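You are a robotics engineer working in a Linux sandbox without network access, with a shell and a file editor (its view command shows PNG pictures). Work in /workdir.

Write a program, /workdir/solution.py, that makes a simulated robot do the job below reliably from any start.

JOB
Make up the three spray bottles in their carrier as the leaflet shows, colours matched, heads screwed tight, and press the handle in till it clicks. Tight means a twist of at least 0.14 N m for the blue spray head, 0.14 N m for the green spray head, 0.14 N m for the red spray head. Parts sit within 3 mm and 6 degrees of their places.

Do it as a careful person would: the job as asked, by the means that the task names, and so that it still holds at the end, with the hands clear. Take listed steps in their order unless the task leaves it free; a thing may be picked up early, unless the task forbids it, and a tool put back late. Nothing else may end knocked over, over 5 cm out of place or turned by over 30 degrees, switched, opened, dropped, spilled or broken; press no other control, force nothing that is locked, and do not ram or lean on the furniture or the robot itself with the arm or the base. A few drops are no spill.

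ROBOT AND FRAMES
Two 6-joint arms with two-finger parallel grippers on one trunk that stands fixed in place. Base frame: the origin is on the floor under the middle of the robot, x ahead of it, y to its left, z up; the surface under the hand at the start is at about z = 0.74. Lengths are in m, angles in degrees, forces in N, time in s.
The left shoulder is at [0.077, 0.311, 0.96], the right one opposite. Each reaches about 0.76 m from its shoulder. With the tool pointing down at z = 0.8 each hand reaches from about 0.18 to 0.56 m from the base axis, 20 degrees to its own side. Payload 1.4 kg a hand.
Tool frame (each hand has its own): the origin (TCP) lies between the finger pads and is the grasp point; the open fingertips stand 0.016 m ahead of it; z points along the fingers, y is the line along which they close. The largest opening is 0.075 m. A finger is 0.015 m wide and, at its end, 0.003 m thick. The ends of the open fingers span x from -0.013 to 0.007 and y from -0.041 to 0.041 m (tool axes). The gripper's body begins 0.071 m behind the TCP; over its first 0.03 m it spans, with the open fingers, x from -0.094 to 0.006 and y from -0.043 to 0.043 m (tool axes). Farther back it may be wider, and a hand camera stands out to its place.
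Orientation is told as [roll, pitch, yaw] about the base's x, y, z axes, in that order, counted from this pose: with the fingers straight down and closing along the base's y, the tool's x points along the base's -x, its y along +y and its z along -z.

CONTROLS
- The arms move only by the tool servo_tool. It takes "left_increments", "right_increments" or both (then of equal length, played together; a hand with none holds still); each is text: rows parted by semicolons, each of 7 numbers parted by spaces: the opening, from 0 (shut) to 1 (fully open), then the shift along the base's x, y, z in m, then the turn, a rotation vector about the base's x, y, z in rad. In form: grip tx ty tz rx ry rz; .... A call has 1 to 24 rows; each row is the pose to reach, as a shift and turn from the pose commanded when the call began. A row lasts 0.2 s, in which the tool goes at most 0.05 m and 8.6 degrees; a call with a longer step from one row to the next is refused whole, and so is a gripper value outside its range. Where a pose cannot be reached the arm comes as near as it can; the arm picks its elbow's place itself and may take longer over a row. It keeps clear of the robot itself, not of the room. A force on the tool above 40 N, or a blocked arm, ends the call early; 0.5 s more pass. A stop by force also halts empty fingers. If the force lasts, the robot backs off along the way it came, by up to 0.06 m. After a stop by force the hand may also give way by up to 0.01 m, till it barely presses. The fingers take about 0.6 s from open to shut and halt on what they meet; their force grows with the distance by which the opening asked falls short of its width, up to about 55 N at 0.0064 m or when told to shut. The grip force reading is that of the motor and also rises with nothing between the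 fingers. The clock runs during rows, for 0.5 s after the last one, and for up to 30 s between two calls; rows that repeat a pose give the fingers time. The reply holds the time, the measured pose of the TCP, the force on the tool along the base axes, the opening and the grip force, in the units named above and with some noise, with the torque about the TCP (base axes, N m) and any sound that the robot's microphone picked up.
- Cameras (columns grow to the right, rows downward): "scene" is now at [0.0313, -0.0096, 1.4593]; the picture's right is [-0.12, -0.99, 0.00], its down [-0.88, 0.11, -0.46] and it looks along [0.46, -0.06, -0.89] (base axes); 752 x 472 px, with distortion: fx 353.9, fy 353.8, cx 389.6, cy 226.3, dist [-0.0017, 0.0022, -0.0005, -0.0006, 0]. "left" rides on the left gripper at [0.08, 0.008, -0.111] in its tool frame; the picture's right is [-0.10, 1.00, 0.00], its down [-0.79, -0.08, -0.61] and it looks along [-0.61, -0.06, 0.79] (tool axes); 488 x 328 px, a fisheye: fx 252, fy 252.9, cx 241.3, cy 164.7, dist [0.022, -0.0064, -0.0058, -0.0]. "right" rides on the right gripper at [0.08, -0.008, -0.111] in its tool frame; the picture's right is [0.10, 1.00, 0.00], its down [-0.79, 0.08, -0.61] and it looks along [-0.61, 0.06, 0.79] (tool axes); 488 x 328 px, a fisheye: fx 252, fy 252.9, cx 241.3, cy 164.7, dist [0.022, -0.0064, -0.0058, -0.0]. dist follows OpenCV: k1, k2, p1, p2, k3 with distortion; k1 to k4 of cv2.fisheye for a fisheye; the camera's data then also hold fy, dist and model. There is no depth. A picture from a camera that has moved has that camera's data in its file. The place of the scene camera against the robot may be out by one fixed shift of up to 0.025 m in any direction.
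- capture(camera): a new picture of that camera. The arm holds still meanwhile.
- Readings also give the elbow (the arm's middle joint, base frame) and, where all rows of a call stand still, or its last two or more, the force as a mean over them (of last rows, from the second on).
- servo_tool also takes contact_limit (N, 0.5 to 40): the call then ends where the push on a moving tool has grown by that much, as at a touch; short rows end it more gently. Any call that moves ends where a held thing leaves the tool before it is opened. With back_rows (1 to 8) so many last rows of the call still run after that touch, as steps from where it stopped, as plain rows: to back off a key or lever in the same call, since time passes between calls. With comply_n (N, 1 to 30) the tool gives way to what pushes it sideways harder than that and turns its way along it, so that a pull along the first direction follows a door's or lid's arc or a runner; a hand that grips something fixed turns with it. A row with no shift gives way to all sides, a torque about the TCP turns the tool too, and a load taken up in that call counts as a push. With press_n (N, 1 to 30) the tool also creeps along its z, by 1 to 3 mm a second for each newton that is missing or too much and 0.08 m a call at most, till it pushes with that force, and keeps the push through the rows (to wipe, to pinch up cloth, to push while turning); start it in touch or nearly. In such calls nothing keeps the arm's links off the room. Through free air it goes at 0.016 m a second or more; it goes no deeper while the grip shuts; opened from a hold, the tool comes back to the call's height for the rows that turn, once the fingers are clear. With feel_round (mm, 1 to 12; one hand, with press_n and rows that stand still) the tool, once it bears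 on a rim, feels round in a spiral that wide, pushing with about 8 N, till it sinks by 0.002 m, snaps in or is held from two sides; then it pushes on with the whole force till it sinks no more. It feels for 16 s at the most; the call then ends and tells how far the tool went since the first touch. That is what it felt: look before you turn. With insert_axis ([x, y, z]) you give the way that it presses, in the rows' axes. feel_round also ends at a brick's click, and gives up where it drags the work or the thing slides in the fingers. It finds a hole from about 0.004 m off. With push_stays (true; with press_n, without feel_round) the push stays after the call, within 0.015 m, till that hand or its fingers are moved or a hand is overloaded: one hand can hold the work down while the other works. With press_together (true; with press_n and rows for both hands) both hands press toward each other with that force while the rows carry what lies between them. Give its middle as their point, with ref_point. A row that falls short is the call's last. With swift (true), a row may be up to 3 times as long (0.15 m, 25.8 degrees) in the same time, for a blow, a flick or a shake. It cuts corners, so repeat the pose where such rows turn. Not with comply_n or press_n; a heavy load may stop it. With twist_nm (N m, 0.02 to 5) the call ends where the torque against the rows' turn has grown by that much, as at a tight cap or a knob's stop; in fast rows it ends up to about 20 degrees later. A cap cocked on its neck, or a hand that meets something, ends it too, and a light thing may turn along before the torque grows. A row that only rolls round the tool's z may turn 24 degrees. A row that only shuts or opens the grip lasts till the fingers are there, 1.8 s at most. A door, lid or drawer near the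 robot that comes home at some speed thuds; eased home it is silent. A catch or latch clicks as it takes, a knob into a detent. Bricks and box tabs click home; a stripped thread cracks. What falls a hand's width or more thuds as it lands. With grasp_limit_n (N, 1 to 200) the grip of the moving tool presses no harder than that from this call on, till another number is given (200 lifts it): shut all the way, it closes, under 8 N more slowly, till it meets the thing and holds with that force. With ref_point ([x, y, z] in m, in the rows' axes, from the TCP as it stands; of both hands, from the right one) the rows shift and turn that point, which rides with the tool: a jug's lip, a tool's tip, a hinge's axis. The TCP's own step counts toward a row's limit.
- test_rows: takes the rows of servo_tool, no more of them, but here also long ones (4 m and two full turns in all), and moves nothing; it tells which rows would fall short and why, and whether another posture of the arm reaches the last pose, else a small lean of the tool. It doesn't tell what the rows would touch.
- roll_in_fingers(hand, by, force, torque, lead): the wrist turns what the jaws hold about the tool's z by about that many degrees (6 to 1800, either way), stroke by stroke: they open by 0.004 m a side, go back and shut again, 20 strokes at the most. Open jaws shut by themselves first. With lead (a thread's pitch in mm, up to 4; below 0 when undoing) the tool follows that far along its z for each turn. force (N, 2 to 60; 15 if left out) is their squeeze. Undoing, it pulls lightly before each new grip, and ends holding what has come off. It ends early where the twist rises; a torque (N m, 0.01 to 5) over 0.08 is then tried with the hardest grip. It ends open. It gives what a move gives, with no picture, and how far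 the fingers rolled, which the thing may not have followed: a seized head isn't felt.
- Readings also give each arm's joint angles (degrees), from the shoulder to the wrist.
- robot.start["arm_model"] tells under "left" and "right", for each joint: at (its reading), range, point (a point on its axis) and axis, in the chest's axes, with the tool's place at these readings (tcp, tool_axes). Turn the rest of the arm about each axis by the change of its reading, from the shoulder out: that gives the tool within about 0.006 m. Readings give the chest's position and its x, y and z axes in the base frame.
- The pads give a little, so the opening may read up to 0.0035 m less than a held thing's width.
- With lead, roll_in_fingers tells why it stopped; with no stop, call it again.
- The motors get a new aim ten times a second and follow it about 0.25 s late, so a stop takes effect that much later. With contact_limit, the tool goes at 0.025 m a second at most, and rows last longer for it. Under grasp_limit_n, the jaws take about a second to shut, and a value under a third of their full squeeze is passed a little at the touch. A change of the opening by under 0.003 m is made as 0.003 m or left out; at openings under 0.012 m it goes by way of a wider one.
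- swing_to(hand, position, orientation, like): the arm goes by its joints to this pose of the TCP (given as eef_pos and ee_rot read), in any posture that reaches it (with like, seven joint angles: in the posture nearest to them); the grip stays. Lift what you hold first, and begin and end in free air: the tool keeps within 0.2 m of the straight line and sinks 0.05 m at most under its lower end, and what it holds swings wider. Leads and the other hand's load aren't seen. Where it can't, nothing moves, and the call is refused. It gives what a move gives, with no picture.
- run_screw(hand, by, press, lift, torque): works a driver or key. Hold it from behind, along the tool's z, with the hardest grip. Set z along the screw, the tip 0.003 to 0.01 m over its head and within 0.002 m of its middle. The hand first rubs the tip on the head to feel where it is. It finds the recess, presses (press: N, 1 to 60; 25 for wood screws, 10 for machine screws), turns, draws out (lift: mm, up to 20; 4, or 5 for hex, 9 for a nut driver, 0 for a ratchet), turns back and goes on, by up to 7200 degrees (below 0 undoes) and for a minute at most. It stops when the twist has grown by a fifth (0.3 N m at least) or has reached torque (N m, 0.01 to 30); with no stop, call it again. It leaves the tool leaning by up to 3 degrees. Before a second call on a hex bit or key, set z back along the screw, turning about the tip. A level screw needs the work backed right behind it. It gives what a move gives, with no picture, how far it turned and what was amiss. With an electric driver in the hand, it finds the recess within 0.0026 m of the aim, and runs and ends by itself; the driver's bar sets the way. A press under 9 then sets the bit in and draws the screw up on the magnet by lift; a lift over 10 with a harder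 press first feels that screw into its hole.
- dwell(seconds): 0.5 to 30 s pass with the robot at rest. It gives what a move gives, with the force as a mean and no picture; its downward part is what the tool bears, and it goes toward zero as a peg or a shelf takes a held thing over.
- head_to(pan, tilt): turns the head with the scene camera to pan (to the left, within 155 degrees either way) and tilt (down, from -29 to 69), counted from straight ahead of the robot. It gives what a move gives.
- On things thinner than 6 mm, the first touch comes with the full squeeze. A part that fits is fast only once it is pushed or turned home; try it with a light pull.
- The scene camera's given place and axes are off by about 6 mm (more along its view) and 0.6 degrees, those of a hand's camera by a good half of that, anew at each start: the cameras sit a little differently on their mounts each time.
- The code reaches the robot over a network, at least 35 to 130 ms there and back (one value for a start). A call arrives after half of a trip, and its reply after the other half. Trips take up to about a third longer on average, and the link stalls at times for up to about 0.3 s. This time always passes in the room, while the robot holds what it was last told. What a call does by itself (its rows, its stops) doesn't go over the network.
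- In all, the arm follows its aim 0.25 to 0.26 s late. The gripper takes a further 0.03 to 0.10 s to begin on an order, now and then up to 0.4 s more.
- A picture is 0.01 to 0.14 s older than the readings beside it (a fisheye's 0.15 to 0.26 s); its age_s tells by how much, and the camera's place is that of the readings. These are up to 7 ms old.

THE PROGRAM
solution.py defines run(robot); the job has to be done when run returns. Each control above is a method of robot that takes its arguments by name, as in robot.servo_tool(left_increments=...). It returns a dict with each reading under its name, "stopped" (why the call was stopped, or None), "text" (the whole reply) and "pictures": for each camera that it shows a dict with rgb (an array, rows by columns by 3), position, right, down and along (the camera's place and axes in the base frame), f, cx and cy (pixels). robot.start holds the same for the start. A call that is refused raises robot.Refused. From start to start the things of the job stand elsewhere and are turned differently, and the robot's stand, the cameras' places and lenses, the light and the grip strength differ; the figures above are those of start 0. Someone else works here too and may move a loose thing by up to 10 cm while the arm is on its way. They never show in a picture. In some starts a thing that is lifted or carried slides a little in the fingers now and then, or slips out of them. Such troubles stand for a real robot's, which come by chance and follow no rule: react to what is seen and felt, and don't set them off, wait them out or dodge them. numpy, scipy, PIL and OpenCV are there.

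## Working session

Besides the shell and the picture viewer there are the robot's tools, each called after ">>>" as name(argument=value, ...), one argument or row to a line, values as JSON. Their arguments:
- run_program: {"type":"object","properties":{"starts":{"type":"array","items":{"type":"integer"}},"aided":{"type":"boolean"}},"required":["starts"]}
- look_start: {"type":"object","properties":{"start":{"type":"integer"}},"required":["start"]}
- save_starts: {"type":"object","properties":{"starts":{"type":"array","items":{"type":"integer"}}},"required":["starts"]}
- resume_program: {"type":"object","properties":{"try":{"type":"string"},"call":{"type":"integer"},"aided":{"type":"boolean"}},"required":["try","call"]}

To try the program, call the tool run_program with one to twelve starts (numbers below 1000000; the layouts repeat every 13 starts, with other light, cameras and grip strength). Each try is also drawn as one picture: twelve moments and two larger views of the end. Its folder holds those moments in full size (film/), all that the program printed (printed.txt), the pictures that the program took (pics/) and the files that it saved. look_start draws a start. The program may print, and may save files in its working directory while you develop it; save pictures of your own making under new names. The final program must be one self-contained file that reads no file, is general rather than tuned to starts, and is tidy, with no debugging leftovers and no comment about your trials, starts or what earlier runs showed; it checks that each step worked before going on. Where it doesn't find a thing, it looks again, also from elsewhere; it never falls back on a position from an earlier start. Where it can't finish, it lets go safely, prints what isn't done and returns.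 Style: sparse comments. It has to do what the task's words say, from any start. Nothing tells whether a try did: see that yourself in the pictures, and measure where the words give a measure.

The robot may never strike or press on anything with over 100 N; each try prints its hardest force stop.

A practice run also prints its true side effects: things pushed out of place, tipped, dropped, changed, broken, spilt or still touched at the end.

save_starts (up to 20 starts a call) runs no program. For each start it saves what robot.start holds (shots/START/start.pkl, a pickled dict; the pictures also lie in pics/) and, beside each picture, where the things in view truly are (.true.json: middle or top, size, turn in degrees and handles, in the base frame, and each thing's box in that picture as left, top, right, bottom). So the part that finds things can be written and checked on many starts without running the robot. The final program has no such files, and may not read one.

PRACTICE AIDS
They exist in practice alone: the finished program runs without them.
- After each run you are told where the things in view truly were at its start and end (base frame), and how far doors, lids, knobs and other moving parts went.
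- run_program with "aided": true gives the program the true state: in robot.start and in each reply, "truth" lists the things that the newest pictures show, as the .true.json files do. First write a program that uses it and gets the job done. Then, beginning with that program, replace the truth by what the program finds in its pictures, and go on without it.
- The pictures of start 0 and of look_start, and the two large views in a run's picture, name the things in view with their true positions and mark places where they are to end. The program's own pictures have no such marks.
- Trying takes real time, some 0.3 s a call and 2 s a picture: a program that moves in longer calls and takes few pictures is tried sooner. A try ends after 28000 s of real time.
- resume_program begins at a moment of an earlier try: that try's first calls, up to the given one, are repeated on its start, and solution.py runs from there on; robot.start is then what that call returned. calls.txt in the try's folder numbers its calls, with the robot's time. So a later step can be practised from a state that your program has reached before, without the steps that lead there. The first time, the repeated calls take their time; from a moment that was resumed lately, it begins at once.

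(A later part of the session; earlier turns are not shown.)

```bash
cd /workdir/dev; cat src/20_shapes.py src/40_vision.py
```

```text
# ---------------------------------------------------------------- shapes of the things, in mm

RED, GREEN, BLUE, DARK, GREY, WHITE, BEIGE, UNKNOWN = range(8)
COLOURS = {RED: 'red', GREEN: 'green', BLUE: 'blue'}


def lathe(*profile, at=(0, 0), sides=24):
    """Corners of a round piece from (radius, height) pairs."""
    angle = np.arange(sides) * 2 * math.pi / sides
    ring = np.c_[np.cos(angle), np.sin(angle)] / (1 - (math.pi / sides) ** 2 / 6)
    return np.vstack([np.c_[ring * radius + at, np.full(sides, z)] for radius, z in profile])


def slab(*profile):
    """Corners of a piece that is symmetric in y from (x, z, width) triples."""
    return np.array([(x, side * width / 2, z) for x, z, width in profile for side in (-1, 1)])


def loft(*sections):
    """Corners of a piece along x from (x, bottom, top, width, corner radius) sections."""
    angles = np.array([11, 45, 79]) * DEG
    return np.array([(x, side * (width / 2 - radius + radius * math.cos(a)), z + up * radius * (math.sin(a) - 1))
                     for x, bottom, top, width, radius in sections
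                     for side, (z, up), a in product((-1, 1), ((bottom, -1), (top, 1)), angles)])


def box(xs, ys, zs):
    return grid(xs, ys, zs).T


class Shape:
    """A union of shaded convex pieces: its planes serve collisions and rays, its edges serve vision."""

    def __init__(self, *pieces, step=3.0):
        planes, edges, self.starts = [], [], []
        for shade, corners in pieces:
            corners = np.asarray(corners, float) * MM
            hull = ConvexHull(corners)
            bounds = np.r_[np.c_[np.eye(3), -corners.max(0)], np.c_[-np.eye(3), corners.min(0)]]
            self.starts.append(sum(map(len, planes)))
            planes.append(np.unique(np.r_[hull.equations, bounds].round(6) + 0.0, axis=0))
            normals = hull.equations[:, :3]
            for face, k in product(range(len(normals)), range(3)):
                other = hull.neighbors[face, k]
                a, b = corners[np.delete(hull.simplices[face], k)]
                if other > face and normals[face] @ normals[other] < 1 - 1e-7:
                    count = max(1, round(norm(b - a) / MM / step))
                    rest = np.r_[(b - a) / count, normals[face], normals[other], shade]
                    edges += [np.r_[a + (b - a) * (i + .5) / count, rest] for i in range(count)]
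        self.planes = np.vstack(planes).astype(np.float32)
        self.shades = np.array([shade for shade, _ in pieces])
        self.points, self.along, self.face_a, self.face_b, shades = np.hsplit(np.array(edges), [3, 6, 9, 12])
        self.edge_shades = shades[:, 0].astype(int)
        vertices = np.vstack([corners for _, corners in pieces]) * MM
        self.corners = box(*zip(vertices.min(0), vertices.max(0)))
        self.centre = self.corners.mean(0)
        self.radius = norm(vertices - self.centre).max()
        self.skin = self.points[np.unique(np.floor(self.points / .009), axis=0, return_index=True)[1]]

    def distance(self, points):
        """A lower bound of the signed distance."""
        heights = self.planes[:, :3] @ points.T.astype(np.float32) + self.planes[:, 3:]
        return np.maximum.reduceat(heights, self.starts).min(0)

    def cast(self, eye, rays):
        """For each ray, the multiple of it at which it meets the shape, and the shade there."""
        slope = self.planes[:, :3] @ rays.T.astype(np.float32)
        slope[slope == 0] = 1e-12
        cross = -(self.planes[:, :3] @ eye.astype(np.float32) + self.planes[:, 3])[:, None] / slope
        enter = np.maximum.reduceat(np.where(slope < 0, cross, -np.inf), self.starts)
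        leave = np.minimum.reduceat(np.where(slope > 0, cross, np.inf), self.starts)
        enter[(enter > leave) | (leave < 0)] = np.inf
        return enter.min(0), self.shades[enter.argmin(0)]


def tube_pieces(z=0):
    return [(WHITE, lathe((3, z), (3, z + 112), sides=12)), (DARK, lathe((4.8, z + 112), (8.6, z + 117), (9.3, z + 122))),
            (DARK, lathe((12, z + 122), (12, z + 124.4))), (DARK, lathe((6.2, z + 124.4), (6.2, z + 137)))]


def bottle_shape(colour, with_tube=False):
    top = tube_pieces(11)[2:] if with_tube else [(GREY, lathe((10, 132.7), (10, 132.75)))]
    return Shape((WHITE, lathe((25.4, 0), (25.9, 13.4))), (colour, lathe((26, 13.4), (26, 89.2))),
                 (WHITE, lathe((25.9, 89.2), (25.9, 93.5), (21.6, 104.8))), (WHITE, lathe((13, 104.8), (13, 132.7))), *top)


def ring_shape(colour):
    outer, inner = (lathe((radius, 0), (radius, 11)).reshape(2, 24, 3) for radius in (19.9, 14.7))
    sectors = (np.hstack([outer[:, [i - 2, i - 1, i]], inner[:, [i - 2, i]]]).reshape(-1, 3) for i in range(0, 24, 2))
    return Shape(*((colour, corners) for corners in sectors))


def head_shape(colour):
    """The nozzle points along x; the origin is the middle of the collar's rim."""
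    waist = (12, 32.4)
    return Shape((colour, lathe((17.2, 0), (17.2, 16.6), waist)),
                 (colour, np.r_[lathe(waist), slab((-20.9, 47.1, 18.6), (20.6, 47.4, 15.9), (-5, 47, 24.8))]),
                 (colour, loft((-30.8, 52, 65.7, 18.4, 4.1), (-19.6, 45.3, 66.8, 23.5, 4.7), (-3.4, 41.5, 67, 24.6, 9),
                               (40.7, 47.4, 66.4, 17.7, 5.5))),
                 (WHITE, loft((40.7, 47.6, 65.1, 16.8, 3.5), (51.4, 47.6, 65.1, 16.8, 3.5))),
                 (WHITE, slab((20.9, 47, 11.5), (33.4, 47, 11.5), (28.8, 22, 11.5), (35.9, 22, 11.5))),
                 (WHITE, slab((28.8, 22, 11.5), (35.9, 22, 11.5), (40.3, 2, 11.5), (43.3, 4, 11.5))))


OTHER_FACE = shift(z=.011) @ rx(180)
TUBE = Shape(*tube_pieces())
HANDLE = Shape((DARK, lathe((7.1, 0), (7.1, 205))),
               (DARK, lathe((9.3, -41.5), (10.8, -39.5), (10.8, 39.5), (9.3, 41.5))[:, ::-1] + [0, 0, 210]))
WELLS = {RED: rz(-30) @ shift(.058, 0, .005), GREEN: rz(-150) @ shift(.058, 0, .005), BLUE: rz(90) @ shift(.058, 0, .005)}
CARRIER = Shape((GREY, lathe((97, 0), (97, 38), (95, 39.9), sides=48)), (DARK, lathe((7.2, 39.9), (7.2, 40))),
                *((colour, lathe((34.6, 39.9), (34.6, 40), at=well[:2, 3] / MM, sides=48)) for colour, well in WELLS.items()))

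# The bench's frame lies on the middle of its board; x points to the leaflet.
BOARD_TOP = .749
FIXTURES = {
    'board': [(BEIGE, box((-260, 260), (-390, 390), (-9, 0)))],
    'tube stand': [(WHITE, box((-25, 25), (165, 340), (0, 45)))],
    'handle stand': [(WHITE, box((-49, 41), (-265, -175), (0, 30)))],
    'rack': [(WHITE, box((-185, -115), (-365, -145), (0, 8)))]
    + [(WHITE, lathe((10.5, 8), (10.5, 20), at=(-150, y), sides=12)) for y in (-330, -255, -180)],
    'leaflet': [(UNKNOWN, slab((68, 0, 420), (165, 266, 420), (175, 266, 420), (200, 0, 420)) + [0, 30, 0])],
    'feeder': [(UNKNOWN, box((-5, 130), (435, 565), (-9, 70)))]}
BENCH = Shape(*(piece for pieces in FIXTURES.values() for piece in pieces), step=6)
SURROUNDINGS = {
    'table': box((-1000, 1000), (-1500, 1500), (-200, -9)),
    'wall': box((350, 900), (-1500, 1500), (-9, 900)),
    'left clutter': box((-250, 200), (620, 1500), (-9, 60)),
    'right clutter': box((-250, 200), (-1500, -620), (-9, 60)),
    'left leaflet': slab((60, 0, 800), (160, 300, 800), (300, 300, 800), (300, 0, 800)) + [0, 1080, 0],
    'right leaflet': slab((60, 0, 800), (160, 300, 800), (300, 300, 800), (300, 0, 800)) - [0, 1080, 0]}
FLOORS = ('board', 'table')
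TUBE_PLACES = [shift(0, y, .005) for y in (.19, .25, .31)]
HANDLE_PLACE = shift(-.005, -.22, .005) @ rz(90)
TRUNK = Shape((UNKNOWN, lathe((50, 700), (50, 1380), sides=8)), (UNKNOWN, box((-200, 175), (-400, 400), (700, 903))), step=500)


class Thing:
    def __init__(self, name, kind, shape, colour=None, pose=None):
        self.name, self.kind, self.shape, self.colour, self.pose = name, kind, shape, colour, pose
        self.seat = None
        self.riders = []
        self.turned, self.stalls, self.tight = 0, 0, False

    @property
    def centre(self):
        return apply(self.pose, self.shape.centre)[0]

    def move(self, pose):
        for rider in self.riders:
            rider.move(pose @ inv(self.pose) @ rider.pose)
        self.pose = pose


# ---------------------------------------------------------------- vision

LIGHT, YELLOW = 3, 4
CHANNELS = np.array([[1, -.5, -.5], [-.5, 1, -.5], [-.5, -.5, 1], [.3, .4, .3], [.7, .3, -1]], np.float32)
HAND_VIEW_NOISE, OTHER_VIEW_NOISE, SCENE_VIEW_NOISE = spread(.5, .12), spread(1.8, .25), spread(2.5, .3)


def contrast(inside, outside):
    """The channel that tells two shades apart, and its sign (0 if it may go either way)."""
    if inside in COLOURS or outside in COLOURS:
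        return (inside, 1) if inside in COLOURS else (outside, -1)
    if min(inside, outside) <= GREY:
        return LIGHT, -1 if inside < outside else 1
    if BEIGE in (inside, outside):
        return YELLOW, 1 if inside == BEIGE else -1
    return LIGHT, 0


CONTRAST = np.array([[contrast(a, b) for b in range(8)] for a in range(8)])


class View:
    """A picture, the pose of its camera, and what of the robot stands in it."""

    def __init__(self, picture, pose, noise, balls):
        self.picture, self.pose, self.noise = picture, pose, noise
        self.rgb = np.ascontiguousarray(picture['rgb'])
        self.height, self.width = self.rgb.shape[:2]
        self.focal = np.array([picture['f'], picture.get('fy', picture['f'])])
        self.middle = np.array([picture['cx'], picture['cy']])
        self.fisheye = picture.get('model') == 'fisheye'
        self.dist = np.array(picture.get('dist', np.zeros(5)), float)
        self.level = max(40.0, np.percentile(self.rgb[::8, ::8, 1], 80))
        self.soft = self.soft_masks()
        self.robot = np.full((self.height, self.width), 9, np.float32)
        local = apply(inv(pose), balls[:, :3])
        depth = norm(local)
        pixels = self.project(local)
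        for i in np.argsort(-depth):
            if local[i, 2] > balls[i, 3] * .8 and depth[i] > .045 and abs(pixels[i]).max() < 3000:
                radius = self.focal[0] * (balls[i, 3] + .002) / (depth[i] if self.fisheye else local[i, 2])
                cv2.circle(self.robot, tuple(map(int, pixels[i].round())), int(radius * 1.1 + 1), float(depth[i]), -1)

    def soft_masks(self):
        """Per channel, a picture in which a clear step of that channel is one of 100."""
        image = cv2.GaussianBlur(self.rgb.astype(np.float32), (0, 0), .6)
        bright = image[::6, ::6].reshape(-1, 3)
        bright = bright[(bright.min(1) > .6 * bright.max(1)) & (bright[:, 1] > .6 * self.level)]
        if len(bright) > 50:
            image *= (np.median(bright / bright[:, 1:2], 0) / [1.04, 1, .93]) ** -.7
        r, g, b = cv2.split(image + .06 * self.level)
        masks = [np.clip(((r - g - abs(g - b)) / r - .17) / .17, 0, 1), np.clip(((g - np.maximum(r, b)) / g - .08) / .13, 0, 1),
                 np.clip(((b - np.maximum(r, g)) / b - .11) / .15, 0, 1), np.log((r + g + b) / 3 / self.level) / .35,
                 np.clip((r - b) / r, -.05, .32) / .1]
        return (np.stack(masks) * 100).astype(np.int16)

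    def project(self, local):
        k = self.dist
        if self.fisheye:
            radius = np.hypot(local[:, 0], local[:, 1]) + 1e-12
            angle = np.arctan2(radius, local[:, 2])
            s = np.minimum(angle, 1.3) ** 2
            flat = local[:, :2] * (angle * (1 + s * (k[0] + s * (k[1] + s * (k[2] + s * k[3])))) / radius)[:, None]
        else:
            flat = local[:, :2] / np.maximum(local[:, 2:], 1e-3)
            s = np.minimum((flat * flat).sum(1), 3)[:, None]
            flat = flat * (1 + s * (k[0] + s * (k[1] + s * k[4])) + 2 * (flat @ k[[3, 2]])[:, None]) + s * k[[3, 2]]
        return flat * self.focal + self.middle

    def pixels(self, points):
        return self.project(apply(inv(self.pose), points))

    def ray(self, pixel):
        flat = (pixel - self.middle) / self.focal
        for _ in range(4):
            angle = norm(flat) + 1e-12
            local = np.r_[flat * math.sin(angle) / angle, math.cos(angle)] if self.fisheye else np.r_[flat, 1]
            flat = flat + (pixel - self.project(local[None])[0]) / self.focal
        return self.pose[:3, :3] @ unit(local)

    def shows(self, pixels, depth, border=3):
        inside = ((pixels > border) & (pixels < [self.width - border - 1, self.height - border - 1])).all(1)
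        u, v = np.where(inside[:, None], pixels, 0).round().astype(int).T
        return inside & (self.robot[v, u] > depth + .004)


def first_hits(eye, rays, scene):
    """Where each ray first meets one of the (shape, pose) pairs, and the shade there."""
    reach, shade = np.full(len(rays), np.inf), np.full(len(rays), UNKNOWN)
    ways = unit(rays)
    for shape, pose in scene:
        to_centre = pose[:3, :3] @ shape.centre + pose[:3, 3] - eye
        near = np.flatnonzero(to_centre @ to_centre - np.maximum(ways @ to_centre, 0) ** 2 < shape.radius ** 2)
        if len(near):
            hit, tone = shape.cast((eye - pose[:3, 3]) @ pose[:3, :3], rays[near] @ pose[:3, :3])
            shade[near] = np.where(hit < reach[near], tone, shade[near])
            reach[near] = np.minimum(hit, reach[near])
    return reach, shade


class Outline:
    """Samples along the edges that a posed shape should show in a view."""

    def __init__(self, view, shape, pose, others, camera=None):
        camera = view.pose if camera is None else camera
        eye = camera[:3, 3]
        sight = shape.points - (eye - pose[:3, 3]) @ pose[:3, :3]
        on = np.flatnonzero((shape.face_a * sight).sum(1) * (shape.face_b * sight).sum(1) < 0)
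        out = np.cross(shape.along[on], unit(sight[on]))
        length = norm(out)
        out = unit(out) * np.sign((out * (shape.face_a[on] + shape.face_b[on])).sum(1))[:, None] @ pose[:3, :3].T
        points, shade = apply(pose, shape.points[on]), shape.edge_shades[on]
        depth = norm(points - eye)
        rays = points + out * .0008 - eye
        reach, behind = first_hits(eye, rays, [(shape, pose)])
        own = np.flatnonzero(((reach - 1) * depth > -.002) & (behind != shade))
        points, out, shade, depth, length = points[own], out[own], shade[own], depth[own], length[own]
        other_reach, other = first_hits(eye, rays[own], others)
        behind = np.where(other_reach < reach[own], other, behind[own])
        to_camera = inv(camera)
        pixels = view.project(apply(to_camera, points))
        step = (view.project(apply(to_camera, points + out * MM)) - pixels) / MM
        scale = norm(step) + 1e-9
        weight = np.minimum(length * scale / 2, 1.5) * np.where(shade == WHITE, .5, 1)
        seen = view.shows(pixels, depth) & ((other_reach - 1) * depth > np.where((other <= BLUE) | (other == WHITE), -.0025, -.008)) & (behind != shade)
        self.total = weight.sum() + 1e-9
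        self.points, self.out, self.pixels, self.scale = points[seen], out[seen], pixels[seen], scale[seen]
        self.normal, self.weight = step[seen] / self.scale[:, None], weight[seen]
        self.channel, self.sign = CONTRAST[shade[seen], behind[seen]].T
        self.view, self.share = view, self.weight.sum() / self.total
        self.trust = self.share / (.25 + .75 * self.share)

    def match(self, radius=0.0):
        """How well the edges stand in the picture (0 to 1) at the best pixel shift within radius (m)."""
        if len(self.weight) < 6:
            return 0.0, np.zeros(2)
        view, scale = self.view, np.median(self.scale)
        pitch = max(1.0, radius * scale / 11)
        span = np.arange(-int(radius * scale / pitch), int(radius * scale / pitch) + 1) * pitch
        shifts = np.stack(np.meshgrid(span, span), -1).reshape(-1, 2).round()
        shifts = shifts[norm(shifts) <= radius * scale + 1]
        some = slice(None, None, 1 + len(self.weight) // 90 if radius else 1)
        gap = self.normal[some] * max(1.5, .0015 * scale, pitch * .8)
        offsets = (shifts @ [1, view.width]).astype(int)[:, None] + self.channel[some] * view.width * view.height
        inner, outer = (view.soft.take(((self.pixels[some] + side * gap).round() @ [1, view.width]).astype(int) + offsets,
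                                       mode='clip') for side in (-1, 1))
        step = np.where(self.sign[some] == 0, 2 * abs(inner - outer), self.sign[some] * (inner - outer))
        scores = np.clip(step / 100, -.5, 1) @ self.weight[some] / self.weight[some].sum()
        best = np.argmax(scores - .02 * norm(shifts) / (radius * scale + 1))
        return scores[best] * self.trust, shifts[best]

    def search(self, window, offset):
        """Distance (px) along each normal to the edge in the picture, and how clear that edge is (0 to 1)."""
        span = np.arange(-window - 1, window + 1.01, .5)
        where = ((self.pixels + offset)[:, None] + self.normal[:, None] * span[:, None]).astype(np.float32)
        colours = cv2.remap(self.view.rgb, where, None, cv2.INTER_LINEAR, borderMode=cv2.BORDER_REPLICATE)
        profile = (colours @ CHANNELS[self.channel][:, :, None])[..., 0]
        drop = profile[:, :-2] - profile[:, 2:]
        drop = np.where(self.sign[:, None] == 0, abs(drop), drop * self.sign[:, None]) / self.view.level
        rows = np.arange(len(drop))
        peak = 1 + (drop[:, 1:-1] * (1 - .5 * (span[2:-2] / window) ** 2)).argmax(1)
        height = drop[rows, peak]
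        around = np.clip(peak[:, None] + np.arange(-3, 4), 0, drop.shape[1] - 1)
        mass = np.maximum(drop[rows[:, None], around] - .5 * height[:, None], 0) + 1e-9
        distance = (span[1:-1][around] * mass).sum(1) / mass.sum(1)
        return distance + self.normal @ offset, np.clip((height - .012) / .06, 0, 1)


class Guess:
    """A pose with its uncertainty, stated in the axes of an anchor frame."""

    def __init__(self, thing, pose, sigma, anchor=None):
        self.thing, self.start, self.sigma = thing, pose, sigma
        self.anchor = shift(*pose[:3, 3]) if anchor is None else anchor
        self.pose, self.covariance = pose, np.diag(sigma ** 2)
        self.score = self.agreement = self.support = 0.0

    @property
    def borne_out(self):
        """Whether what shows of the thing, be it little, stands in the pictures."""
        return self.agreement > .3 and self.support > 12


def lever(outline, frame):
    out = outline.out @ frame[:3, :3]
    return np.c_[out, np.cross(apply(inv(frame), outline.points), out)] * outline.scale[:, None]


def fit(guesses, views, things, radius=0.0, windows=(5, 4, 3, 2.5, 2, 2), wanted=None):
    """Moves the guesses till their outlines lie on the edges in the views; radius (m) is for a first coarse shift."""
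    fixed = [(t.shape, t.pose) for t in things if t.pose is not None and all(t is not g.thing for g in guesses)]
    sigma = np.concatenate([g.sigma for g in guesses] + [np.r_[view.noise, .25] for view in views])
    state = np.zeros(len(sigma))
    pairs = [(i, j) for i, j in product(range(len(guesses)), range(len(views)))
             if wanted is None or wanted(guesses[i].thing, views[j])]

    def outlines():
        for i, j in pairs:
            first = 6 * len(guesses) + 7 * j
            camera = views[j].pose @ pose_of(state[first:first + 6])
            others = fixed + [(g.thing.shape, g.pose) for g in guesses if g is not guesses[i]]
            outline = Outline(views[j], guesses[i].thing.shape, guesses[i].pose, others, camera)
            if len(outline.weight) > 5:
                yield guesses[i], outline, camera, np.r_[6 * i:6 * i + 6, first:first + 7]

    normal = np.diag(sigma ** -2.0)
    for count, window in enumerate(windows):
        blocks = []
        for guess, outline, camera, index in outlines():
            offset = outline.match(radius)[1] if radius and not count else np.zeros(2)
            distance, clear = outline.search(window, offset)
            frame = guess.pose @ inv(guess.start) @ guess.anchor
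            jacobian = np.c_[lever(outline, frame), -lever(outline, camera), np.ones(len(clear))]
            blocks.append((index, jacobian, distance - state[index[-1]], clear * outline.weight, offset.any()))
        step = np.zeros(len(sigma))
        for rounds, tolerance in enumerate((window, window / 2.5, window / 4)):
            normal, gradient = np.diag(sigma ** -2.0), -state / sigma ** 2
            for index, jacobian, distance, weight, shifted in blocks:
                miss = (distance - jacobian @ step[index]) * (rounds > 0 or not shifted)
                weighted = jacobian.T * (weight / (1 + (miss / tolerance) ** 2) ** 2 / (.35 * window) ** 2)
                normal[np.ix_(index, index)] += weighted @ jacobian
                gradient[index] += weighted @ distance
            step = np.linalg.solve(normal, gradient)
        state += step
        for i, guess in enumerate(guesses):
            guess.pose = guess.anchor @ pose_of(state[6 * i:6 * i + 6]) @ inv(guess.anchor) @ guess.start
    covariance = np.linalg.inv(normal)
    for i, guess in enumerate(guesses):
        guess.covariance = covariance[6 * i:6 * i + 6, 6 * i:6 * i + 6]
        guess.score = guess.agreement = guess.support = 0.0
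    for guess, outline, _, _ in outlines():
        score, weight = outline.match()[0], outline.weight.sum()
        guess.support += weight
        guess.score += (score - guess.score) * weight / guess.support
        guess.agreement += (score / outline.trust - guess.agreement) * weight / guess.support
    return guesses


def blobs(view, colour):
    """Middle and radius (px) of each patch of a colour."""
    mask = cv2.morphologyEx((view.soft[colour] > 50).astype(np.uint8), cv2.MORPH_CLOSE, np.ones((3, 3), np.uint8))
    _, _, stats, middles = cv2.connectedComponentsWithStats(mask)
    return [(middle, max(stat[2:4]) / 2, stat[4]) for stat, middle in zip(stats[1:], middles[1:]) if stat[4] >= 10]


def on_level(view, pixel, height):
    ray, eye = view.ray(pixel), view.pose[:3, 3]
    return eye + ray * (height - eye[2]) / min(ray[2], -.02)


YAWS = np.arange(0, 360, 15)
# For each kind: resting poses over the board, the middle of its coloured part, and the leeway in them.
RESTS = {
    'ring': ([np.eye(4)], (0, 0, .0055), spread((20, 20, 3), (9, 9, 1))),
    'bottle': ([np.eye(4), *(shift(z=.022) @ rz(YAWS) @ ry(90))], (0, 0, .048), spread((20, 20, 4), (1.5, 1.5, 10))),
    'head': ([*(shift(z=.008) @ rz(YAWS)), *(shift(z=.019) @ rz(YAWS) @ rx(97)), *(shift(z=.019) @ rz(YAWS) @ rx(-97))],
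             (0, 0, .036), spread((20, 20, 5), (8, 8, 12)))}


def detect(thing, view, things, allowed, keep=3):
    """Guesses, best first, of where a loose coloured part rests in a view."""
    rests, middle, sigma = RESTS[thing.kind]
    others = [(t.shape, t.pose) for t in things if t.pose is not None and t is not thing]
    eye, found = view.pose[:3, 3], []
    for pixel, size, area in blobs(view, thing.colour):
        place = on_level(view, pixel, BOARD_TOP + .02)
        metres = norm(place - eye) / view.focal[0]
        if not allowed(place) or not 6e-5 < area * metres ** 2 < .02:
            continue
        radius = .012 + abs(size * metres - (.02 if thing.kind == 'ring' else .036))
        for rest in rests:
            spot = apply(rest, np.array(middle))[0]
            pose = shift(*(on_level(view, pixel, BOARD_TOP + spot[2]) - spot)) @ rest
            score, offset = Outline(view, thing.shape, pose, others).match(radius)
            place = on_level(view, pixel + offset, BOARD_TOP + spot[2])
            if score > .15 and allowed(place):
                found.append((score, shift(*(place - spot)) @ rest, shift(*place)))
    found.sort(key=lambda item: -item[0])
    guesses = [fit([Guess(thing, pose, sigma, anchor)], [view], things)[0] for _, pose, anchor in found[:keep]]
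    return sorted(guesses, key=lambda guess: -guess.score)


def detect_carrier(carrier, view, things):
    """The carrier, found by its three coloured rims."""
    eye, top = view.pose[:3, 3], BOARD_TOP + .04
    rims = []
    for colour in COLOURS:
        places = [(on_level(view, pixel, top), size) for pixel, size, _ in blobs(view, colour)]
        rims.append([place[:2] for place, size in places if .016 < size * norm(place - eye) / view.focal[0] < .07])
    model = np.array([complex(*WELLS[colour][:2, 3]) for colour in COLOURS])
    found = []
    for a, b in ((0, 1), (1, 2), (2, 0)):
        for first, second in product(rims[a], rims[b]):
            turned = complex(*(second - first)) / (model[b] - model[a])
            if abs(abs(turned) - 1) < .3:
                middle = complex(*(first + second)) / 2 - turned * (model[a] + model[b]) / 2
                scaled = eye + (np.array([middle.real, middle.imag, top]) - eye) / abs(turned) ** .5
                pose = shift(*scaled) @ rz(np.angle(turned, deg=True)) @ shift(z=-.04)
                found.append((Outline(view, CARRIER, pose, []).match(.012)[0], pose))
    found.sort(key=lambda item: -item[0])
    guesses = [fit([Guess(carrier, pose, spread(30, (5, 5, 10)), pose)], [view], things, .012, (9, 7, 5, 4, 3, 2, 2))[0]
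               for _, pose in found[:2]]
    return max(guesses, key=lambda guess: guess.score, default=None)


def detect_bench(view, carrier):
    """The bench's frame, found by the outlines of its board and stands."""
    bench, found = Thing('bench', 'fixture', BENCH), []
    for yaw in range(-60, 61, 3):
        pose = shift(*carrier.pose[:2, 3], BOARD_TOP) @ rz(yaw) @ shift(.11)
        score, offset = Outline(view, BENCH, pose, [(CARRIER, carrier.pose)]).match(.11)
        middle = pose[:3, 3]
        found.append((score, shift(*(on_level(view, view.pixels(middle[None])[0] + offset, BOARD_TOP) - middle)) @ pose))
    found.sort(key=lambda item: -item[0])
    guesses = [fit([Guess(bench, pose, spread((30, 30, 2), (.3, .3, 5)))], [view], [carrier], 0, (12, 10, 8, 6, 4, 3, 2))[0]
               for _, pose in found[:5]]
    return max(guesses, key=lambda guess: guess.score)


def calibrate(sightings, carrier_pose):
    """Fits the arms' errors and the carrier's pose to (arm, readings, camera pose, guess) sightings of the carrier."""
    arms = list({arm: None for arm, *_ in sightings})
    data = [(arm, readings + arm.sag(readings), inv(camera) @ guess.pose,
             np.linalg.cholesky(np.linalg.inv(guess.covariance + np.diag(spread(.3, .08) ** 2))).T)
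            for arm, readings, camera, guess in sightings]

    def adopt(x):
        for i, arm in enumerate(arms):
            arm.errors = x[3 + 15 * i:18 + 15 * i] * Arm.ERRORS
        return carrier_pose @ shift(*x[:2] * .02) @ rz(x[2] * 2)

    def misses(x):
        pose = adopt(x)
        return np.array([root @ twist_of(inv(arm.tool(q + arm.errors[:6]) @ arm.mount @ seen) @ pose)
                         for arm, q, seen, root in data])

    x = np.zeros(3 + 15 * len(arms))
    for tolerance in (300, 60, 20, 8, 5, 5):
        miss = misses(x)
        weight = (1 / np.hypot(1, norm(miss) / tolerance)).repeat(6)
        jacobian = np.array([(misses(x + step) - miss).ravel() * 1e3 * weight for step in np.eye(len(x)) * 1e-3])
        x -= np.linalg.solve(jacobian @ jacobian.T + np.eye(len(x)), jacobian @ (miss.ravel() * weight) + x)
    return norm(misses(x)), adopt(x)
```

```bash
cd /workdir/dev; cat src/30_arms.py; grep -n "^def \|^class \|^[A-Z]" src/10_geometry.py; cat wrap.py rs.py st.py mk.sh; cat lay.py | head -40
```

```text
# ---------------------------------------------------------------- arms

JOINT_LOW = np.array([-148, -88, 2, -88, 2, -118.])
JOINT_HIGH = np.array([173, 118, 175, 88, 178, 118.])
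UPPER_ARM, FOREARM, ELBOW_BEND = .264, math.hypot(.245, .06), math.atan2(.06, .245)
WRIST_TO_TCP = shift(.044, 0, .1663)
LINK_MASSES = ((1, 1.4, (0, 0, .132)), (2, 1.0, (.1225, 0, .03)), (3, .45, (0, 0, -.037)),
               (4, .4, (0, 0, -.02)), (5, .75, (-.036, 0, -.0863)))
SAG = np.array([0, .032, -.007, .381, .206, 0])  # degrees per N m that the readings miss
STIFFNESS = np.array([280, 280, 280, 14, 12, 12.]) * DEG
PLAY = np.array([.115, .03, 0, 0, 0, 0])
LEAD = PLAY + [.04, .12, .1, .27, .3, .29]  # how far a moving joint trails its aim
FULL_OPENING = .075


def finger_balls():
    balls = []
    for z, low, high, thick, count in ((14.5, -6, 7, 3, 3), (10, -9.5, 7.5, 3.6, 4), (5, -13, 8, 4.4, 4),
                                       (0, -17, 8, 5, 5), (-6, -23, 8, 6.5, 5), (-13, -29, 9, 9, 5),
                                       (-21, -37, 9, 11.5, 5), (-30, -47, 10, 16, 4), (-41, -60, 10, 22, 4),
                                       (-53, -82, 10, 29, 4), (-64, -98, 10, 33, 4)):
        balls += [(x, thick / 2, z, thick / 2) for x in np.linspace(low + thick / 2, high - thick / 2, count)]
    return np.array(balls) * MM


FINGER = finger_balls()
PALM = np.array([(x, y, -80, 18) for x in (-82, -58, -32, -7) for y in (-31, 0, 31)]
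                + [(-44, 0, z, 36) for z in (-105, -135, -165, -190)]
                + [(20, 0, -90, 12), (40, 0, -100, 12), (60, 0, -110, 13), (89, 0, -122, 18)]
                + [(89 + x, y, z - 122, 10) for x, z in ((1, 9), (9, -1), (-1, -9), (-9, 1)) for y in (-13, 13)]) * MM
LINK_BALLS = {3: np.array([(0, 0, 0, 45), (0, 0, -40, 42), (42, 0, -74, 36), (35, 0, -30, 36)]) * MM,
              2: np.array([(x, 0, 60 * min(1, x / 60), 42) for x in (0, 40, 80, 120, 160, 200)]) * MM,
              1: np.array([(0, 0, z, 45) for z in (60, 110, 160, 210)]) * MM}


HAND = np.vstack([FINGER, FINGER * [1, -1, 1, 1], PALM])
JAW_SIDE = np.r_[np.ones(len(FINGER)), -np.ones(len(FINGER)), np.zeros(len(PALM))]


def hand_balls(opening):
    """Balls (x, y, z, radius) that fill the gripper."""
    return HAND + np.asarray(opening)[..., None, None] * JAW_SIDE[:, None] * [0, .5, 0, 0]


def moved(pose, balls):
    centres = apply(pose, balls[..., :3])
    return np.concatenate([centres, np.broadcast_to(balls[..., 3:], centres.shape[:-1] + (1,))], -1)


def read_pose(reply, side):
    pose = shift(*reply[side + '_eef_pos'])
    pose[:3, :3] = Rotation.from_euler('xyz', reply[side + '_ee_rot'], degrees=True).as_matrix()
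    return pose @ DOWN


def picture_pose(picture):
    pose = shift(*picture['position'])
    pose[:3, :3] = Rotation.from_matrix(np.c_[picture['right'], picture['down'], picture['along']]).as_matrix()
    return pose


class Arm:
    """Kinematics of one arm. Joint values are the true ones unless they are called readings."""

    ERRORS = np.r_[.3, .5, .5, 4, 4, 4, np.full(3, .02), spread(5, .4)]

    def __init__(self, side, start):
        self.side, self.sign = side, 1 if side == 'right' else -1
        self.base = np.array([.06, -.3 * self.sign, .96])
        self.errors = np.zeros(15)  # joint offsets, shift of the base, camera mount
        self.given_mount = inv(read_pose(start, side)) @ picture_pose(start['pictures'][side])
        self.command = read_pose(start, side)
        self.opening = start[side + '_opening']
        self.jaws = self.opening
        self.held, self.hold = None, None  # the thing in the fingers and its pose in the tool's frame
        self.grasp = None
        self.lag = np.zeros(6)
        self.way = np.zeros(6)
        self.refused = []  # joint values at which the controller would not go on
        self.play = np.zeros(6)
        self.readings = self.solve(self.command, self.base)
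        self.update(start)

    def update(self, reply):
        readings = self.solve(read_pose(reply, self.side), self.base)
        self.play = np.clip(self.play + self.readings - readings, -PLAY, PLAY)
        self.readings = readings
        self.opening = reply[self.side + '_opening']
        self.force = np.array(reply.get(self.side + '_mean force', reply[self.side + '_force']))
        self.torque = np.array(reply[self.side + '_ft_torque'])

    def anchor(self):
        """Takes the pose at which the free arm has come to rest as the measure of its command."""
        self.lag = LEAD * self.way
        self.command = self.links(self.readings + self.play + self.lag, self.base)[5]

    def links(self, q, base=None):
        q = np.moveaxis(q, -1, 0)
        steps = (shift(*(self.base + self.errors[6:9] if base is None else base)) @ rz(self.sign * q[0]),
                 shift(.02) @ ry(q[1]), shift(z=UPPER_ARM) @ ry(q[2] - 90), shift(.245, 0, .06) @ ry(q[3] - 90),
                 shift(z=-.074) @ rx(-self.sign * (q[4] - 90)), rz(-self.sign * q[5]) @ DOWN @ WRIST_TO_TCP)
        frames = [steps[0]]
        for step in steps[1:]:
            frames.append(frames[-1] @ step)
        return frames

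    def tool(self, q):
        return self.links(q)[5]

    def solve(self, pose, base=None):
        """Joint values for tool poses; not a number where the arm is too short."""
        wrist = pose @ inv(WRIST_TO_TCP)
        place = wrist[..., :3, 3] - (self.base + self.errors[6:9] if base is None else base)
        heading = bearing(place)
        m = rz(-heading) @ wrist @ DOWN
        pitch = np.arctan2(m[..., 0, 2], m[..., 2, 2])
        out = np.hypot(place[..., 0], place[..., 1]) - .02 + .074 * np.sin(pitch)
        up = place[..., 2] + .074 * np.cos(pitch)
        with np.errstate(invalid='ignore'):
            elbow = np.arccos((out ** 2 + up ** 2 - UPPER_ARM ** 2 - FOREARM ** 2) / (2 * UPPER_ARM * FOREARM))
        q1 = np.arctan2(out, up) - np.arctan2(FOREARM * np.sin(elbow), UPPER_ARM + FOREARM * np.cos(elbow))
        q2 = elbow + ELBOW_BEND
        q4 = math.pi / 2 + self.sign * np.arcsin(np.clip(m[..., 1, 2], -1, 1))
        q5 = -self.sign * np.arctan2(m[..., 1, 0], m[..., 1, 1])
        return np.stack([self.sign * heading * DEG, q1, q2, pitch + math.pi - q1 - q2, q4, q5], -1) / DEG

    def freedom(self, q):
        """Degrees left to the nearest joint limit, awkward wrist, straight elbow or tight fold."""
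        readings = q - self.errors[:6]
        low = np.maximum(JOINT_LOW, [-75, -48, 27, -88, 15, -118])
        high = np.minimum(JOINT_HIGH, [100, 118, 175, 88, 165, 118])
        out = UPPER_ARM * np.sin(q[..., 1] * DEG) + FOREARM * np.sin((q[..., 1] + q[..., 2]) * DEG - ELBOW_BEND)
        return np.nan_to_num(np.minimum(np.minimum(readings - low, high - readings).min(-1), (out - .06) / .003), nan=-99)

    def axes(self, q):
        frames = self.links(q)
        ways = [frames[0][:3, 2] * self.sign, frames[1][:3, 1], frames[2][:3, 1], frames[3][:3, 1],
                frames[4][:3, 0] * -self.sign, frames[5][:3, 2] * self.sign]
        return np.array(ways), np.array([frames[i][:3, 3] for i in (0, 1, 2, 3, 4, 4)]), frames

    def levers(self, q, point):
        """Joint torques for each unit of force and of torque at a point of the tool."""
        ways, places, frames = self.axes(q)
        return np.c_[np.cross(ways, apply(frames[5], point) - places), ways]

    def sag(self, q):
        ways, places, frames = self.axes(q)
        torque = np.zeros(6)
        for link, mass, centre in LINK_MASSES:
            lever = apply(frames[link], np.array(centre)) - places
            torque += 9.81 * mass * (lever[:, 0] * ways[:, 1] - lever[:, 1] * ways[:, 0]) * (np.arange(6) <= link)
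        return SAG * torque

    def readings_for(self, q):
        return q - self.errors[:6] - self.sag(q - self.errors[:6])

    @property
    def q(self):
        return self.readings + self.play + self.errors[:6] + self.sag(self.readings)

    @property
    def pose(self):
        return self.tool(self.q)

    @property
    def mount(self):
        return self.given_mount @ pose_of(self.errors[9:])

    def balls(self, q, opening):
        frames = self.links(q)
        return np.concatenate([moved(frames[5], hand_balls(opening))]
                              + [moved(frames[link], balls) for link, balls in LINK_BALLS.items()], -2)


def padded(balls):
    """An arm's balls with the room that the controller keeps round its links."""
    rank = np.arange(balls.shape[-2])
    return balls + np.outer((rank >= len(HAND)) & (rank < len(HAND) + sum(map(len, LINK_BALLS.values()))), [0, 0, 0, .018])
3:Poses are 4x4 matrices in the base frame, lengths in metres, angles in degrees.
16:MM = 1e-3
17:DEG = math.pi / 180
20:class Trouble(Exception):
24:class OutOfBounds(Trouble):
30:def turn(axis, angle):
41:def rx(angle):
45:def ry(angle):
49:def rz(angle):
53:def shift(x=0.0, y=0.0, z=0.0):
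60:def inv(pose):
68:def apply(pose, points):
72:def pose_of(twist):
79:def twist_of(pose):
83:def spread(lengths, angles):
88:def norm(vectors):
92:def unit(vectors):
96:def wrap(angle):
100:def bearing(vector):
104:def lean(pose):
108:def grid(*values):
112:DOWN = ry(180)


# ======== development wrapper ========
import os, pickle, time, json, traceback, glob, functools
np.set_printoptions(precision=1, suppress=True, linewidth=220)
cv2.setNumThreads(1)
class Tap:
    def __init__(s, robot):
        s.rb = robot; s.start = robot.start; s.Refused = robot.Refused; s.n = 0; s.truth = {}; s.f = open('calls.pkl', 'wb'); s.last = None; s.t = 0; s.state = robot.start
        pickle.dump(robot.start, s.f)
    def __getattr__(s, name):
        def call(**k):
            s.n += 1
            r = getattr(s.rb, name)(**k)
            for t in r.get('truth') or []: s.truth[t['name'] + (str(t['centre']) if 'tube' in t['name'] else '')] = t
            s.last = r
            if 't' in r: s.t = r['t']; s.state = r
            small = {a: b for a, b in r.items() if a not in ('text', 'pictures')}
            small['pictures'] = {c: {a: (cv2.imencode('.png', b)[1] if a == 'rgb' else b) for a, b in p.items()} for c, p in r.get('pictures', {}).items()}
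            pickle.dump((name, k, small), s.f); s.f.flush()
            odd = {a: b for a, b in r.items() if b and not a.startswith(('left_', 'right_', 'chest', 'head pan')) and a not in ('t', 'truth', 'pictures', 'text') and 'allow' not in a}
            if odd: log('!!', name, str(odd)[:300])
            return r
        return call
class Stop(BaseException): pass
STOP = lambda job: False
plain_run = run
TAP = None; JOB = None; LOG = None; DEPTH = [0]; CKS = [None, 0]; FITS = None
def log(*a): print('%4d %6.1f' % (TAP.n, TAP.t), ' ' * DEPTH[0], *a, file=LOG, flush=True)
def show(x):
    if isinstance(x, Arm): return x.side[0].upper()
    if isinstance(x, Thing): return x.name
    if isinstance(x, (list, tuple)): return '(' + ','.join(filter(None, map(show, x))) + ')' if len(x) < 6 else ''
    if isinstance(x, (float, np.floating)): return '%.3g' % x
    if isinstance(x, (str, int, np.integer, bool, np.bool_)): return str(x)
    return ''
def mmdeg(t): return np.r_[t[:3] * 1e3, t[3:] / DEG]
def trace(cls, name, after=None):
    f = getattr(cls, name)
    def g(self, *a, **k):
        if after is None: log(name, *filter(None, map(show, a)))
        DEPTH[0] += 1
        try: r = f(self, *a, **k)
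        finally: DEPTH[0] -= 1
        if after: log(name, after(self, a, k, r))
        return r
    setattr(cls, name, g)
def gdesc(thing, i):
    G = GRASPS[thing.kind]; p = G.poses[i]; return 'w%.0f t%.0f' % (G.width[i] * 1e3, math.degrees(math.acos(-p[2, 2])) * (1 if p[2, 0] <= 0 else -1))
def instrument():
    for n in 'refresh locate search pick hand_over put_down insert let_go press_handle track_carrier fit_in recover free_hands'.split(): trace(Job, n)
    trace(Job, 'close_in', lambda s, a, k, r: '%s %s open %.1f' % (show(a[:2]), gdesc(a[1], a[2]), a[0].opening * 1e3))
    trace(Job, 'slide', lambda s, a, k, r: '%s miss %s F %s %s' % (show(a[0]), mmdeg(np.r_[a[0].pose[:3, 3] - a[1][:3, 3], twist_of(a[0].pose @ inv(a[1]))[3:]]), a[0].force, 'CL' if 'contact_limit' in k else '') + (' part %s' % ((a[0].held.pose[:3, 3] - (a[1] @ a[0].hold)[:3, 3]) * 1e3) if a[0].held else ''))
    trace(Job, 'check_seated', lambda s, a, k, r: '%s %s' % (r, None if a[0].pose is None else mmdeg(twist_of(inv(turned_like(seat_pose(a[0], a[1]), a[0].pose)) @ a[0].pose))))
    trace(Job, 'withdraw', lambda s, a, k, r: '%s %s F %s' % (show(a[0]), mmdeg(twist_of(inv(a[1]) @ a[0].pose)), a[0].force))
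    trace(Job, 'stroke', lambda s, a, k, r: '%s %s %s' % (show(a), r, k))
    trace(Job, 'inspect', lambda s, a, k, r: '%s off %.1f' % (mmdeg(twist_of(inv(WELLS[a[0].colour] @ shift(z=.117)) @ r))[:3], s.off_outward(a[0])) if a[0].kind == 'head' else mmdeg(twist_of(r)))
    trace(Job, 'look', lambda s, a, k, r: show(a[0]) + (' NONE' if r is None else ' %s' % ((r.pose[:3, 3] - a[1].mean(0)) * 100).round()))
    trace(Plan, 'pick', lambda s, a, k, r: show(r) + (' ' + gdesc(s.thing, r[2]) if r[0] < np.inf else '') + str(k))
    def checkpoint(name):
        f = getattr(Job, name)
        def g(self, *a):
            pickle.dump(dict(save(self, name), trouble=True) if name == 'recover' else save(self, name), CKS[0]); CKS[0].flush(); log('=====', name, *map(show, a))
            if STOP(self): raise Stop()
            return f(self, *a)
        setattr(Job, name, g)
    for n in 'advance screw_on point_outward press_handle recover'.split(): checkpoint(n)
    snap = Job.snap
    def snapped(self, arm=None):
        v = snap(self, arm); v.call = TAP.n; v.balls = np.vstack([e.balls(e.q, e.opening) for e in self.arms]); return v
    Job.snap = snapped
    plain = globals()['fit']
    def fitted(guesses, views, things, *a, **k):
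        r = plain(guesses, views, things, *a, **k)
        import sys; who = sys._getframe(1).f_code.co_name
        if who in ('<listcomp>', '<genexpr>'): who = sys._getframe(2).f_code.co_name
        if not who.startswith('detect'):
            pickle.dump(dict(n=TAP.n, who=who, guesses=[(g.thing.name, g.start, g.pose, g.sigma, g.anchor, g.score) for g in guesses], args=(a, k), views=[(v.call, v.pose, v.noise, v.balls.astype(np.float32)) for v in views], things={t.name: t.pose for t in things}, tubed=[t.name for t in things if t.kind == 'bottle' and len(t.shape.shades) > 5]), FITS); FITS.flush()
            log('fit', who, ' | '.join('%s %.2f/%d %s' % (g.thing.name, g.score, g.support, mmdeg(np.r_[(apply(g.pose, g.thing.shape.centre) - apply(g.start, g.thing.shape.centre))[0], twist_of(g.pose @ inv(g.start))[3:]])) for g in guesses))
        return r
    globals()['fit'] = fitted
def save(job, k):
    name = lambda t: t and t.name
    return dict(step=k, n=TAP.n, t=TAP.t, key=TAP.state['left_eef_pos'] + TAP.state['right_eef_pos'], bench=job.bench, scene=job.scene_error, heard=job.heard, failed=[(t.name, p, a.side, g) for t, p, a, g in job.failed],
                arms=[{**{a: getattr(arm, a) for a in 'errors given_mount command opening jaws hold grasp lag way play refused readings force torque'.split()}, 'held': name(arm.held)} for arm in job.arms],
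                things={t.name: (t.pose, name(t.seat), [r.name for r in t.riders]) for t in job.things}, extra={t.name: (t.turned, t.stalls, t.tight) for t in job.things})
def restore(ck, first):
    class R: start = first
    job = Job(R); by = {t.name: t for t in job.things}
    job.bench, job.scene_error, job.heard = ck['bench'], ck['scene'], ck['heard']
    for arm, d in zip(job.arms, ck['arms']): arm.__dict__.update(d); arm.held = by.get(d['held'])
    for n, (pose, seat, riders) in ck['things'].items():
        t = by[n]; t.pose, t.seat, t.riders = pose, by.get(seat), [by[r] for r in riders]
        if t.kind == 'tube' and seat: t.seat.shape = bottle_shape(t.seat.colour, True)
    job.failed = [(by[t], p, job.arms[a == 'right'], g) for t, p, a, g in ck.get('failed', [])]
    for n, e in ck.get('extra', {}).items(): by[n].turned, by[n].stalls, by[n].tight = e
    return job
def halt(self):
    import sys
    if not isinstance(sys.exc_info()[1], Stop): FREE(self)
FREE = Job.free_hands; Job.free_hands = halt
def run(robot):
    global TAP, JOB, LOG, FITS
    TAP = Tap(robot); LOG = open('log.txt', 'w'); FITS = open('fits.pkl', 'wb'); instrument(); t0 = time.time(); first = 0
    res = json.load(open('/workdir/dev/resume.json')) if robot.start.get('t', 1) != 0 else None
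    cks = CKS[0] = open('ck.pkl', 'wb')
    try:
        if res:
            ck = pickle.load(open(res['ck'], 'rb')); job = restore(ck, pickle.load(open('/workdir/shots/0/start.pkl', 'rb'))); job.robot = TAP; TAP.n = ck['n']; TAP.t = ck['t']
            TAP.state = dict(left_eef_pos=ck['key'][:3], right_eef_pos=ck['key'][3:])
            if 'experiment' in globals(): experiment(job)
            else:
                if 'trouble' in ck: job.recover()
                job.make_up(); job.free_hands(); print('undone', job.undone())
        elif 'experiment' in globals():
            job = Job(TAP); job.prepare(); experiment(job)
        else: plain_run(TAP)
    except Stop: print('STOP')
    except Exception: print(traceback.format_exc()[-900:])
    print(TAP.n, 'calls, t %.0f, real %.0f, cpu %.0f' % (TAP.t, time.time() - t0, time.process_time()))
_print = print
def print(*a, **k):
    _print(*a, **k)
    if 'file' not in k and LOG: log('PRINT', *a)
import sys,pickle,json
run,n=sys.argv[1],int(sys.argv[2]);f=open(f'/workdir/runs/{run}/ck.pkl','rb');ck=None
while True:
    try: c=pickle.load(f)
    except Exception: break
    if c['n']<=n and (ck is None or c['n']>ck['n']): ck=c
pickle.dump(ck,open('/workdir/dev/resume.pkl','wb'));json.dump(dict(ck='/workdir/dev/resume.pkl'),open('/workdir/dev/resume.json','w'));print('call',ck['n'],'t',ck['t'],ck['step'])
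from fv import *
import re
from why import why, desc
W=open('/workdir/dev/wrap.py').read();exec(W[W.index('def restore('):W.index('def halt(')])
def state(run,n):
    R=Run(run);f=open(f'/workdir/runs/{run}/ck.pkl','rb');ck=None
    while True:
        try: c=pickle.load(f)
        except Exception: break
        if c['n']<=n and ('trouble' not in c or c['n']==n): ck=c
    j=restore(ck,pickle.load(open('/workdir/shots/0/start.pkl','rb')));by={t.name:t for t in j.things}
    if ck['n']==n: return j,by,R
    for name,k,r in R.L[ck['n']-R.base:n-R.base]:
        if 't' in r:
            for a in j.arms: a.update(r)
    F=[x for x in R.F if x['n']<=n];last=F[-1]
    for k,p in last['things'].items(): by[k].pose=p
    for name in {g[0] for x in F if x['n']==last['n'] for g in x['guesses']}:
        by[name].pose=max((g for x in F if x['n']==last['n'] for g in x['guesses'] if g[0]==name),key=lambda g:g[5])[2]
    return j,by,R
#!/bin/bash
cd /workdir && dev/build.sh && (cat dev/sol.py dev/wrap.py; echo "STOP = lambda job: ${1:-False}") > solution.py && python -c "import solution" && rm -rf __pycache__
from dv import *
def layout(s):
    st=pickle.load(open(f'/workdir/shots/{s}/start.pkl','rb'));T={t['name']:t for c in ('scene','left','right') for t in json.load(open(f'/workdir/shots/{s}/pics/000_{c}.true.json'))['things']}
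    T.setdefault('blue spray head',dict(name='blue spray head',centre=[.72,-.15,.763],yaw=0,tilt=98,size=[0,0,.068]));T.setdefault('red neck ring',dict(name='ring',centre=[.37,.15,.754],yaw=0,tilt=0,size=[0,0,.011]))
    class R: start=st
    j=Job(R);h=T['carrying handle'];j.bench=shift(*h['centre'][:2],BOARD_TOP)@rz(h['yaw']+90)@shift(.005,.22)
    for f in j.fixtures: f.pose=j.bench
    for t,p in zip(j.tubes+[j.handle],TUBE_PLACES+[HANDLE_PLACE]): t.pose=j.bench@p
    j.carrier.pose=tpose(T['bottle carrier'])
    p=st['pictures']['scene'];v=View(p,picture_pose(p),SCENE_VIEW_NOISE,np.vstack([a.balls(a.q,.075) for a in j.arms]))
    for t in j.coloured:
        tt=T[t.name.replace(' ',' neck ' if t.kind=='ring' else ' spray ')];t.pose=tpose(tt)
        if t.pose is None:
            C=[shift(*tt['centre'])@R@shift(*-t.shape.centre) for R in ([rz(tt['yaw']+180)@rx(k*tt['tilt']) for k in (1,-1)] if t.kind=='head' else [rz(tt['yaw']+k)@ry(90) for k in (0,180)] if t.kind=='bottle' else [np.eye(4)])]
            t.pose=max(C,key=lambda c:Outline(v,t.shape,c,[]).match(.04)[0])
            if t.kind=='ring': t.pose[2,3]=.749
    if s==4: j.heads[BLUE].pose=shift(.702,-.064,.763)@rz(44)@rx(-98)@shift(*-j.heads[BLUE].shape.centre)
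    for a in j.arms: a.readings=PARK.copy()
    return j
def desc(G,i):
    p=G.poses[i];return 'w%.0f t%.0f'%(G.width[i]*1e3,math.degrees(math.acos(-p[2,2]))*(1 if p[2,0]<=0 else -1))
if __name__=='__main__':
  print({k:len(g.poses) for k,g in GRASPS.items()})
  for s in map(int,sys.argv[1:]):
    j=layout(s);out=[];t0=time.time()
    order=sorted(COLOURS,key=lambda c:-norm((j.carrier.pose@WELLS[c])[:2,3]-j.arms[0].base[:2]))
    order2=sorted(COLOURS,key=lambda c:-norm((j.carrier.pose@WELLS[c])[:2,3]-j.arms[1].base[:2]))
    steps=[(j.bottles[c],j.carrier) for c in order]+[(j.rings[c],j.bottles[c]) for c in order]+[(t,j.bottles[c]) for t,c in zip(j.tubes,order)]+[(j.heads[c],j.bottles[c]) for c in order2]+[(j.handle,j.carrier)]
    for t,seat in steps:
        P=Plan(j,t,*j.entries(t,seat));c,arm,i=P.pick(t.pose);G=P.grasps
        if c==np.inf: c,arm,i=P.pick(t.pose,True);out.append('DEEP')
        if c==np.inf: out.append(f'{t.name[0]}{t.kind[:2]} FAIL pick{[round(P.pick_costs(a,t.pose).min(),1) for a in j.arms]} place{[round(P.placing[a].min(),1) for a in j.arms]}')
        else:
            d=f'{t.name[0]}{t.kind[:2]} {c:.1f}{arm.side[0].upper()} {desc(G,i)}'
            o=P.onward(arm,G.poses[i],i,deep=True)
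            d+={'insert':'','put down':' PUT'}.get(o[1],'') if o[1]!='hand over' else '>'+desc(G,o[3])
            out.append(d)
        t.pose=seat_pose(t,seat)@(rz(bearing(WELLS[t.colour][:3,3])-bearing((inv(j.carrier.pose)@seat.pose)[:3,0]))@shift(z=-.006) if t.kind=='head' else np.eye(4));t.seat=seat;seat.riders.append(t)
    print(s,'%.0fs'%(time.time()-t0),' | '.join(out).replace('np.float64',''))
```

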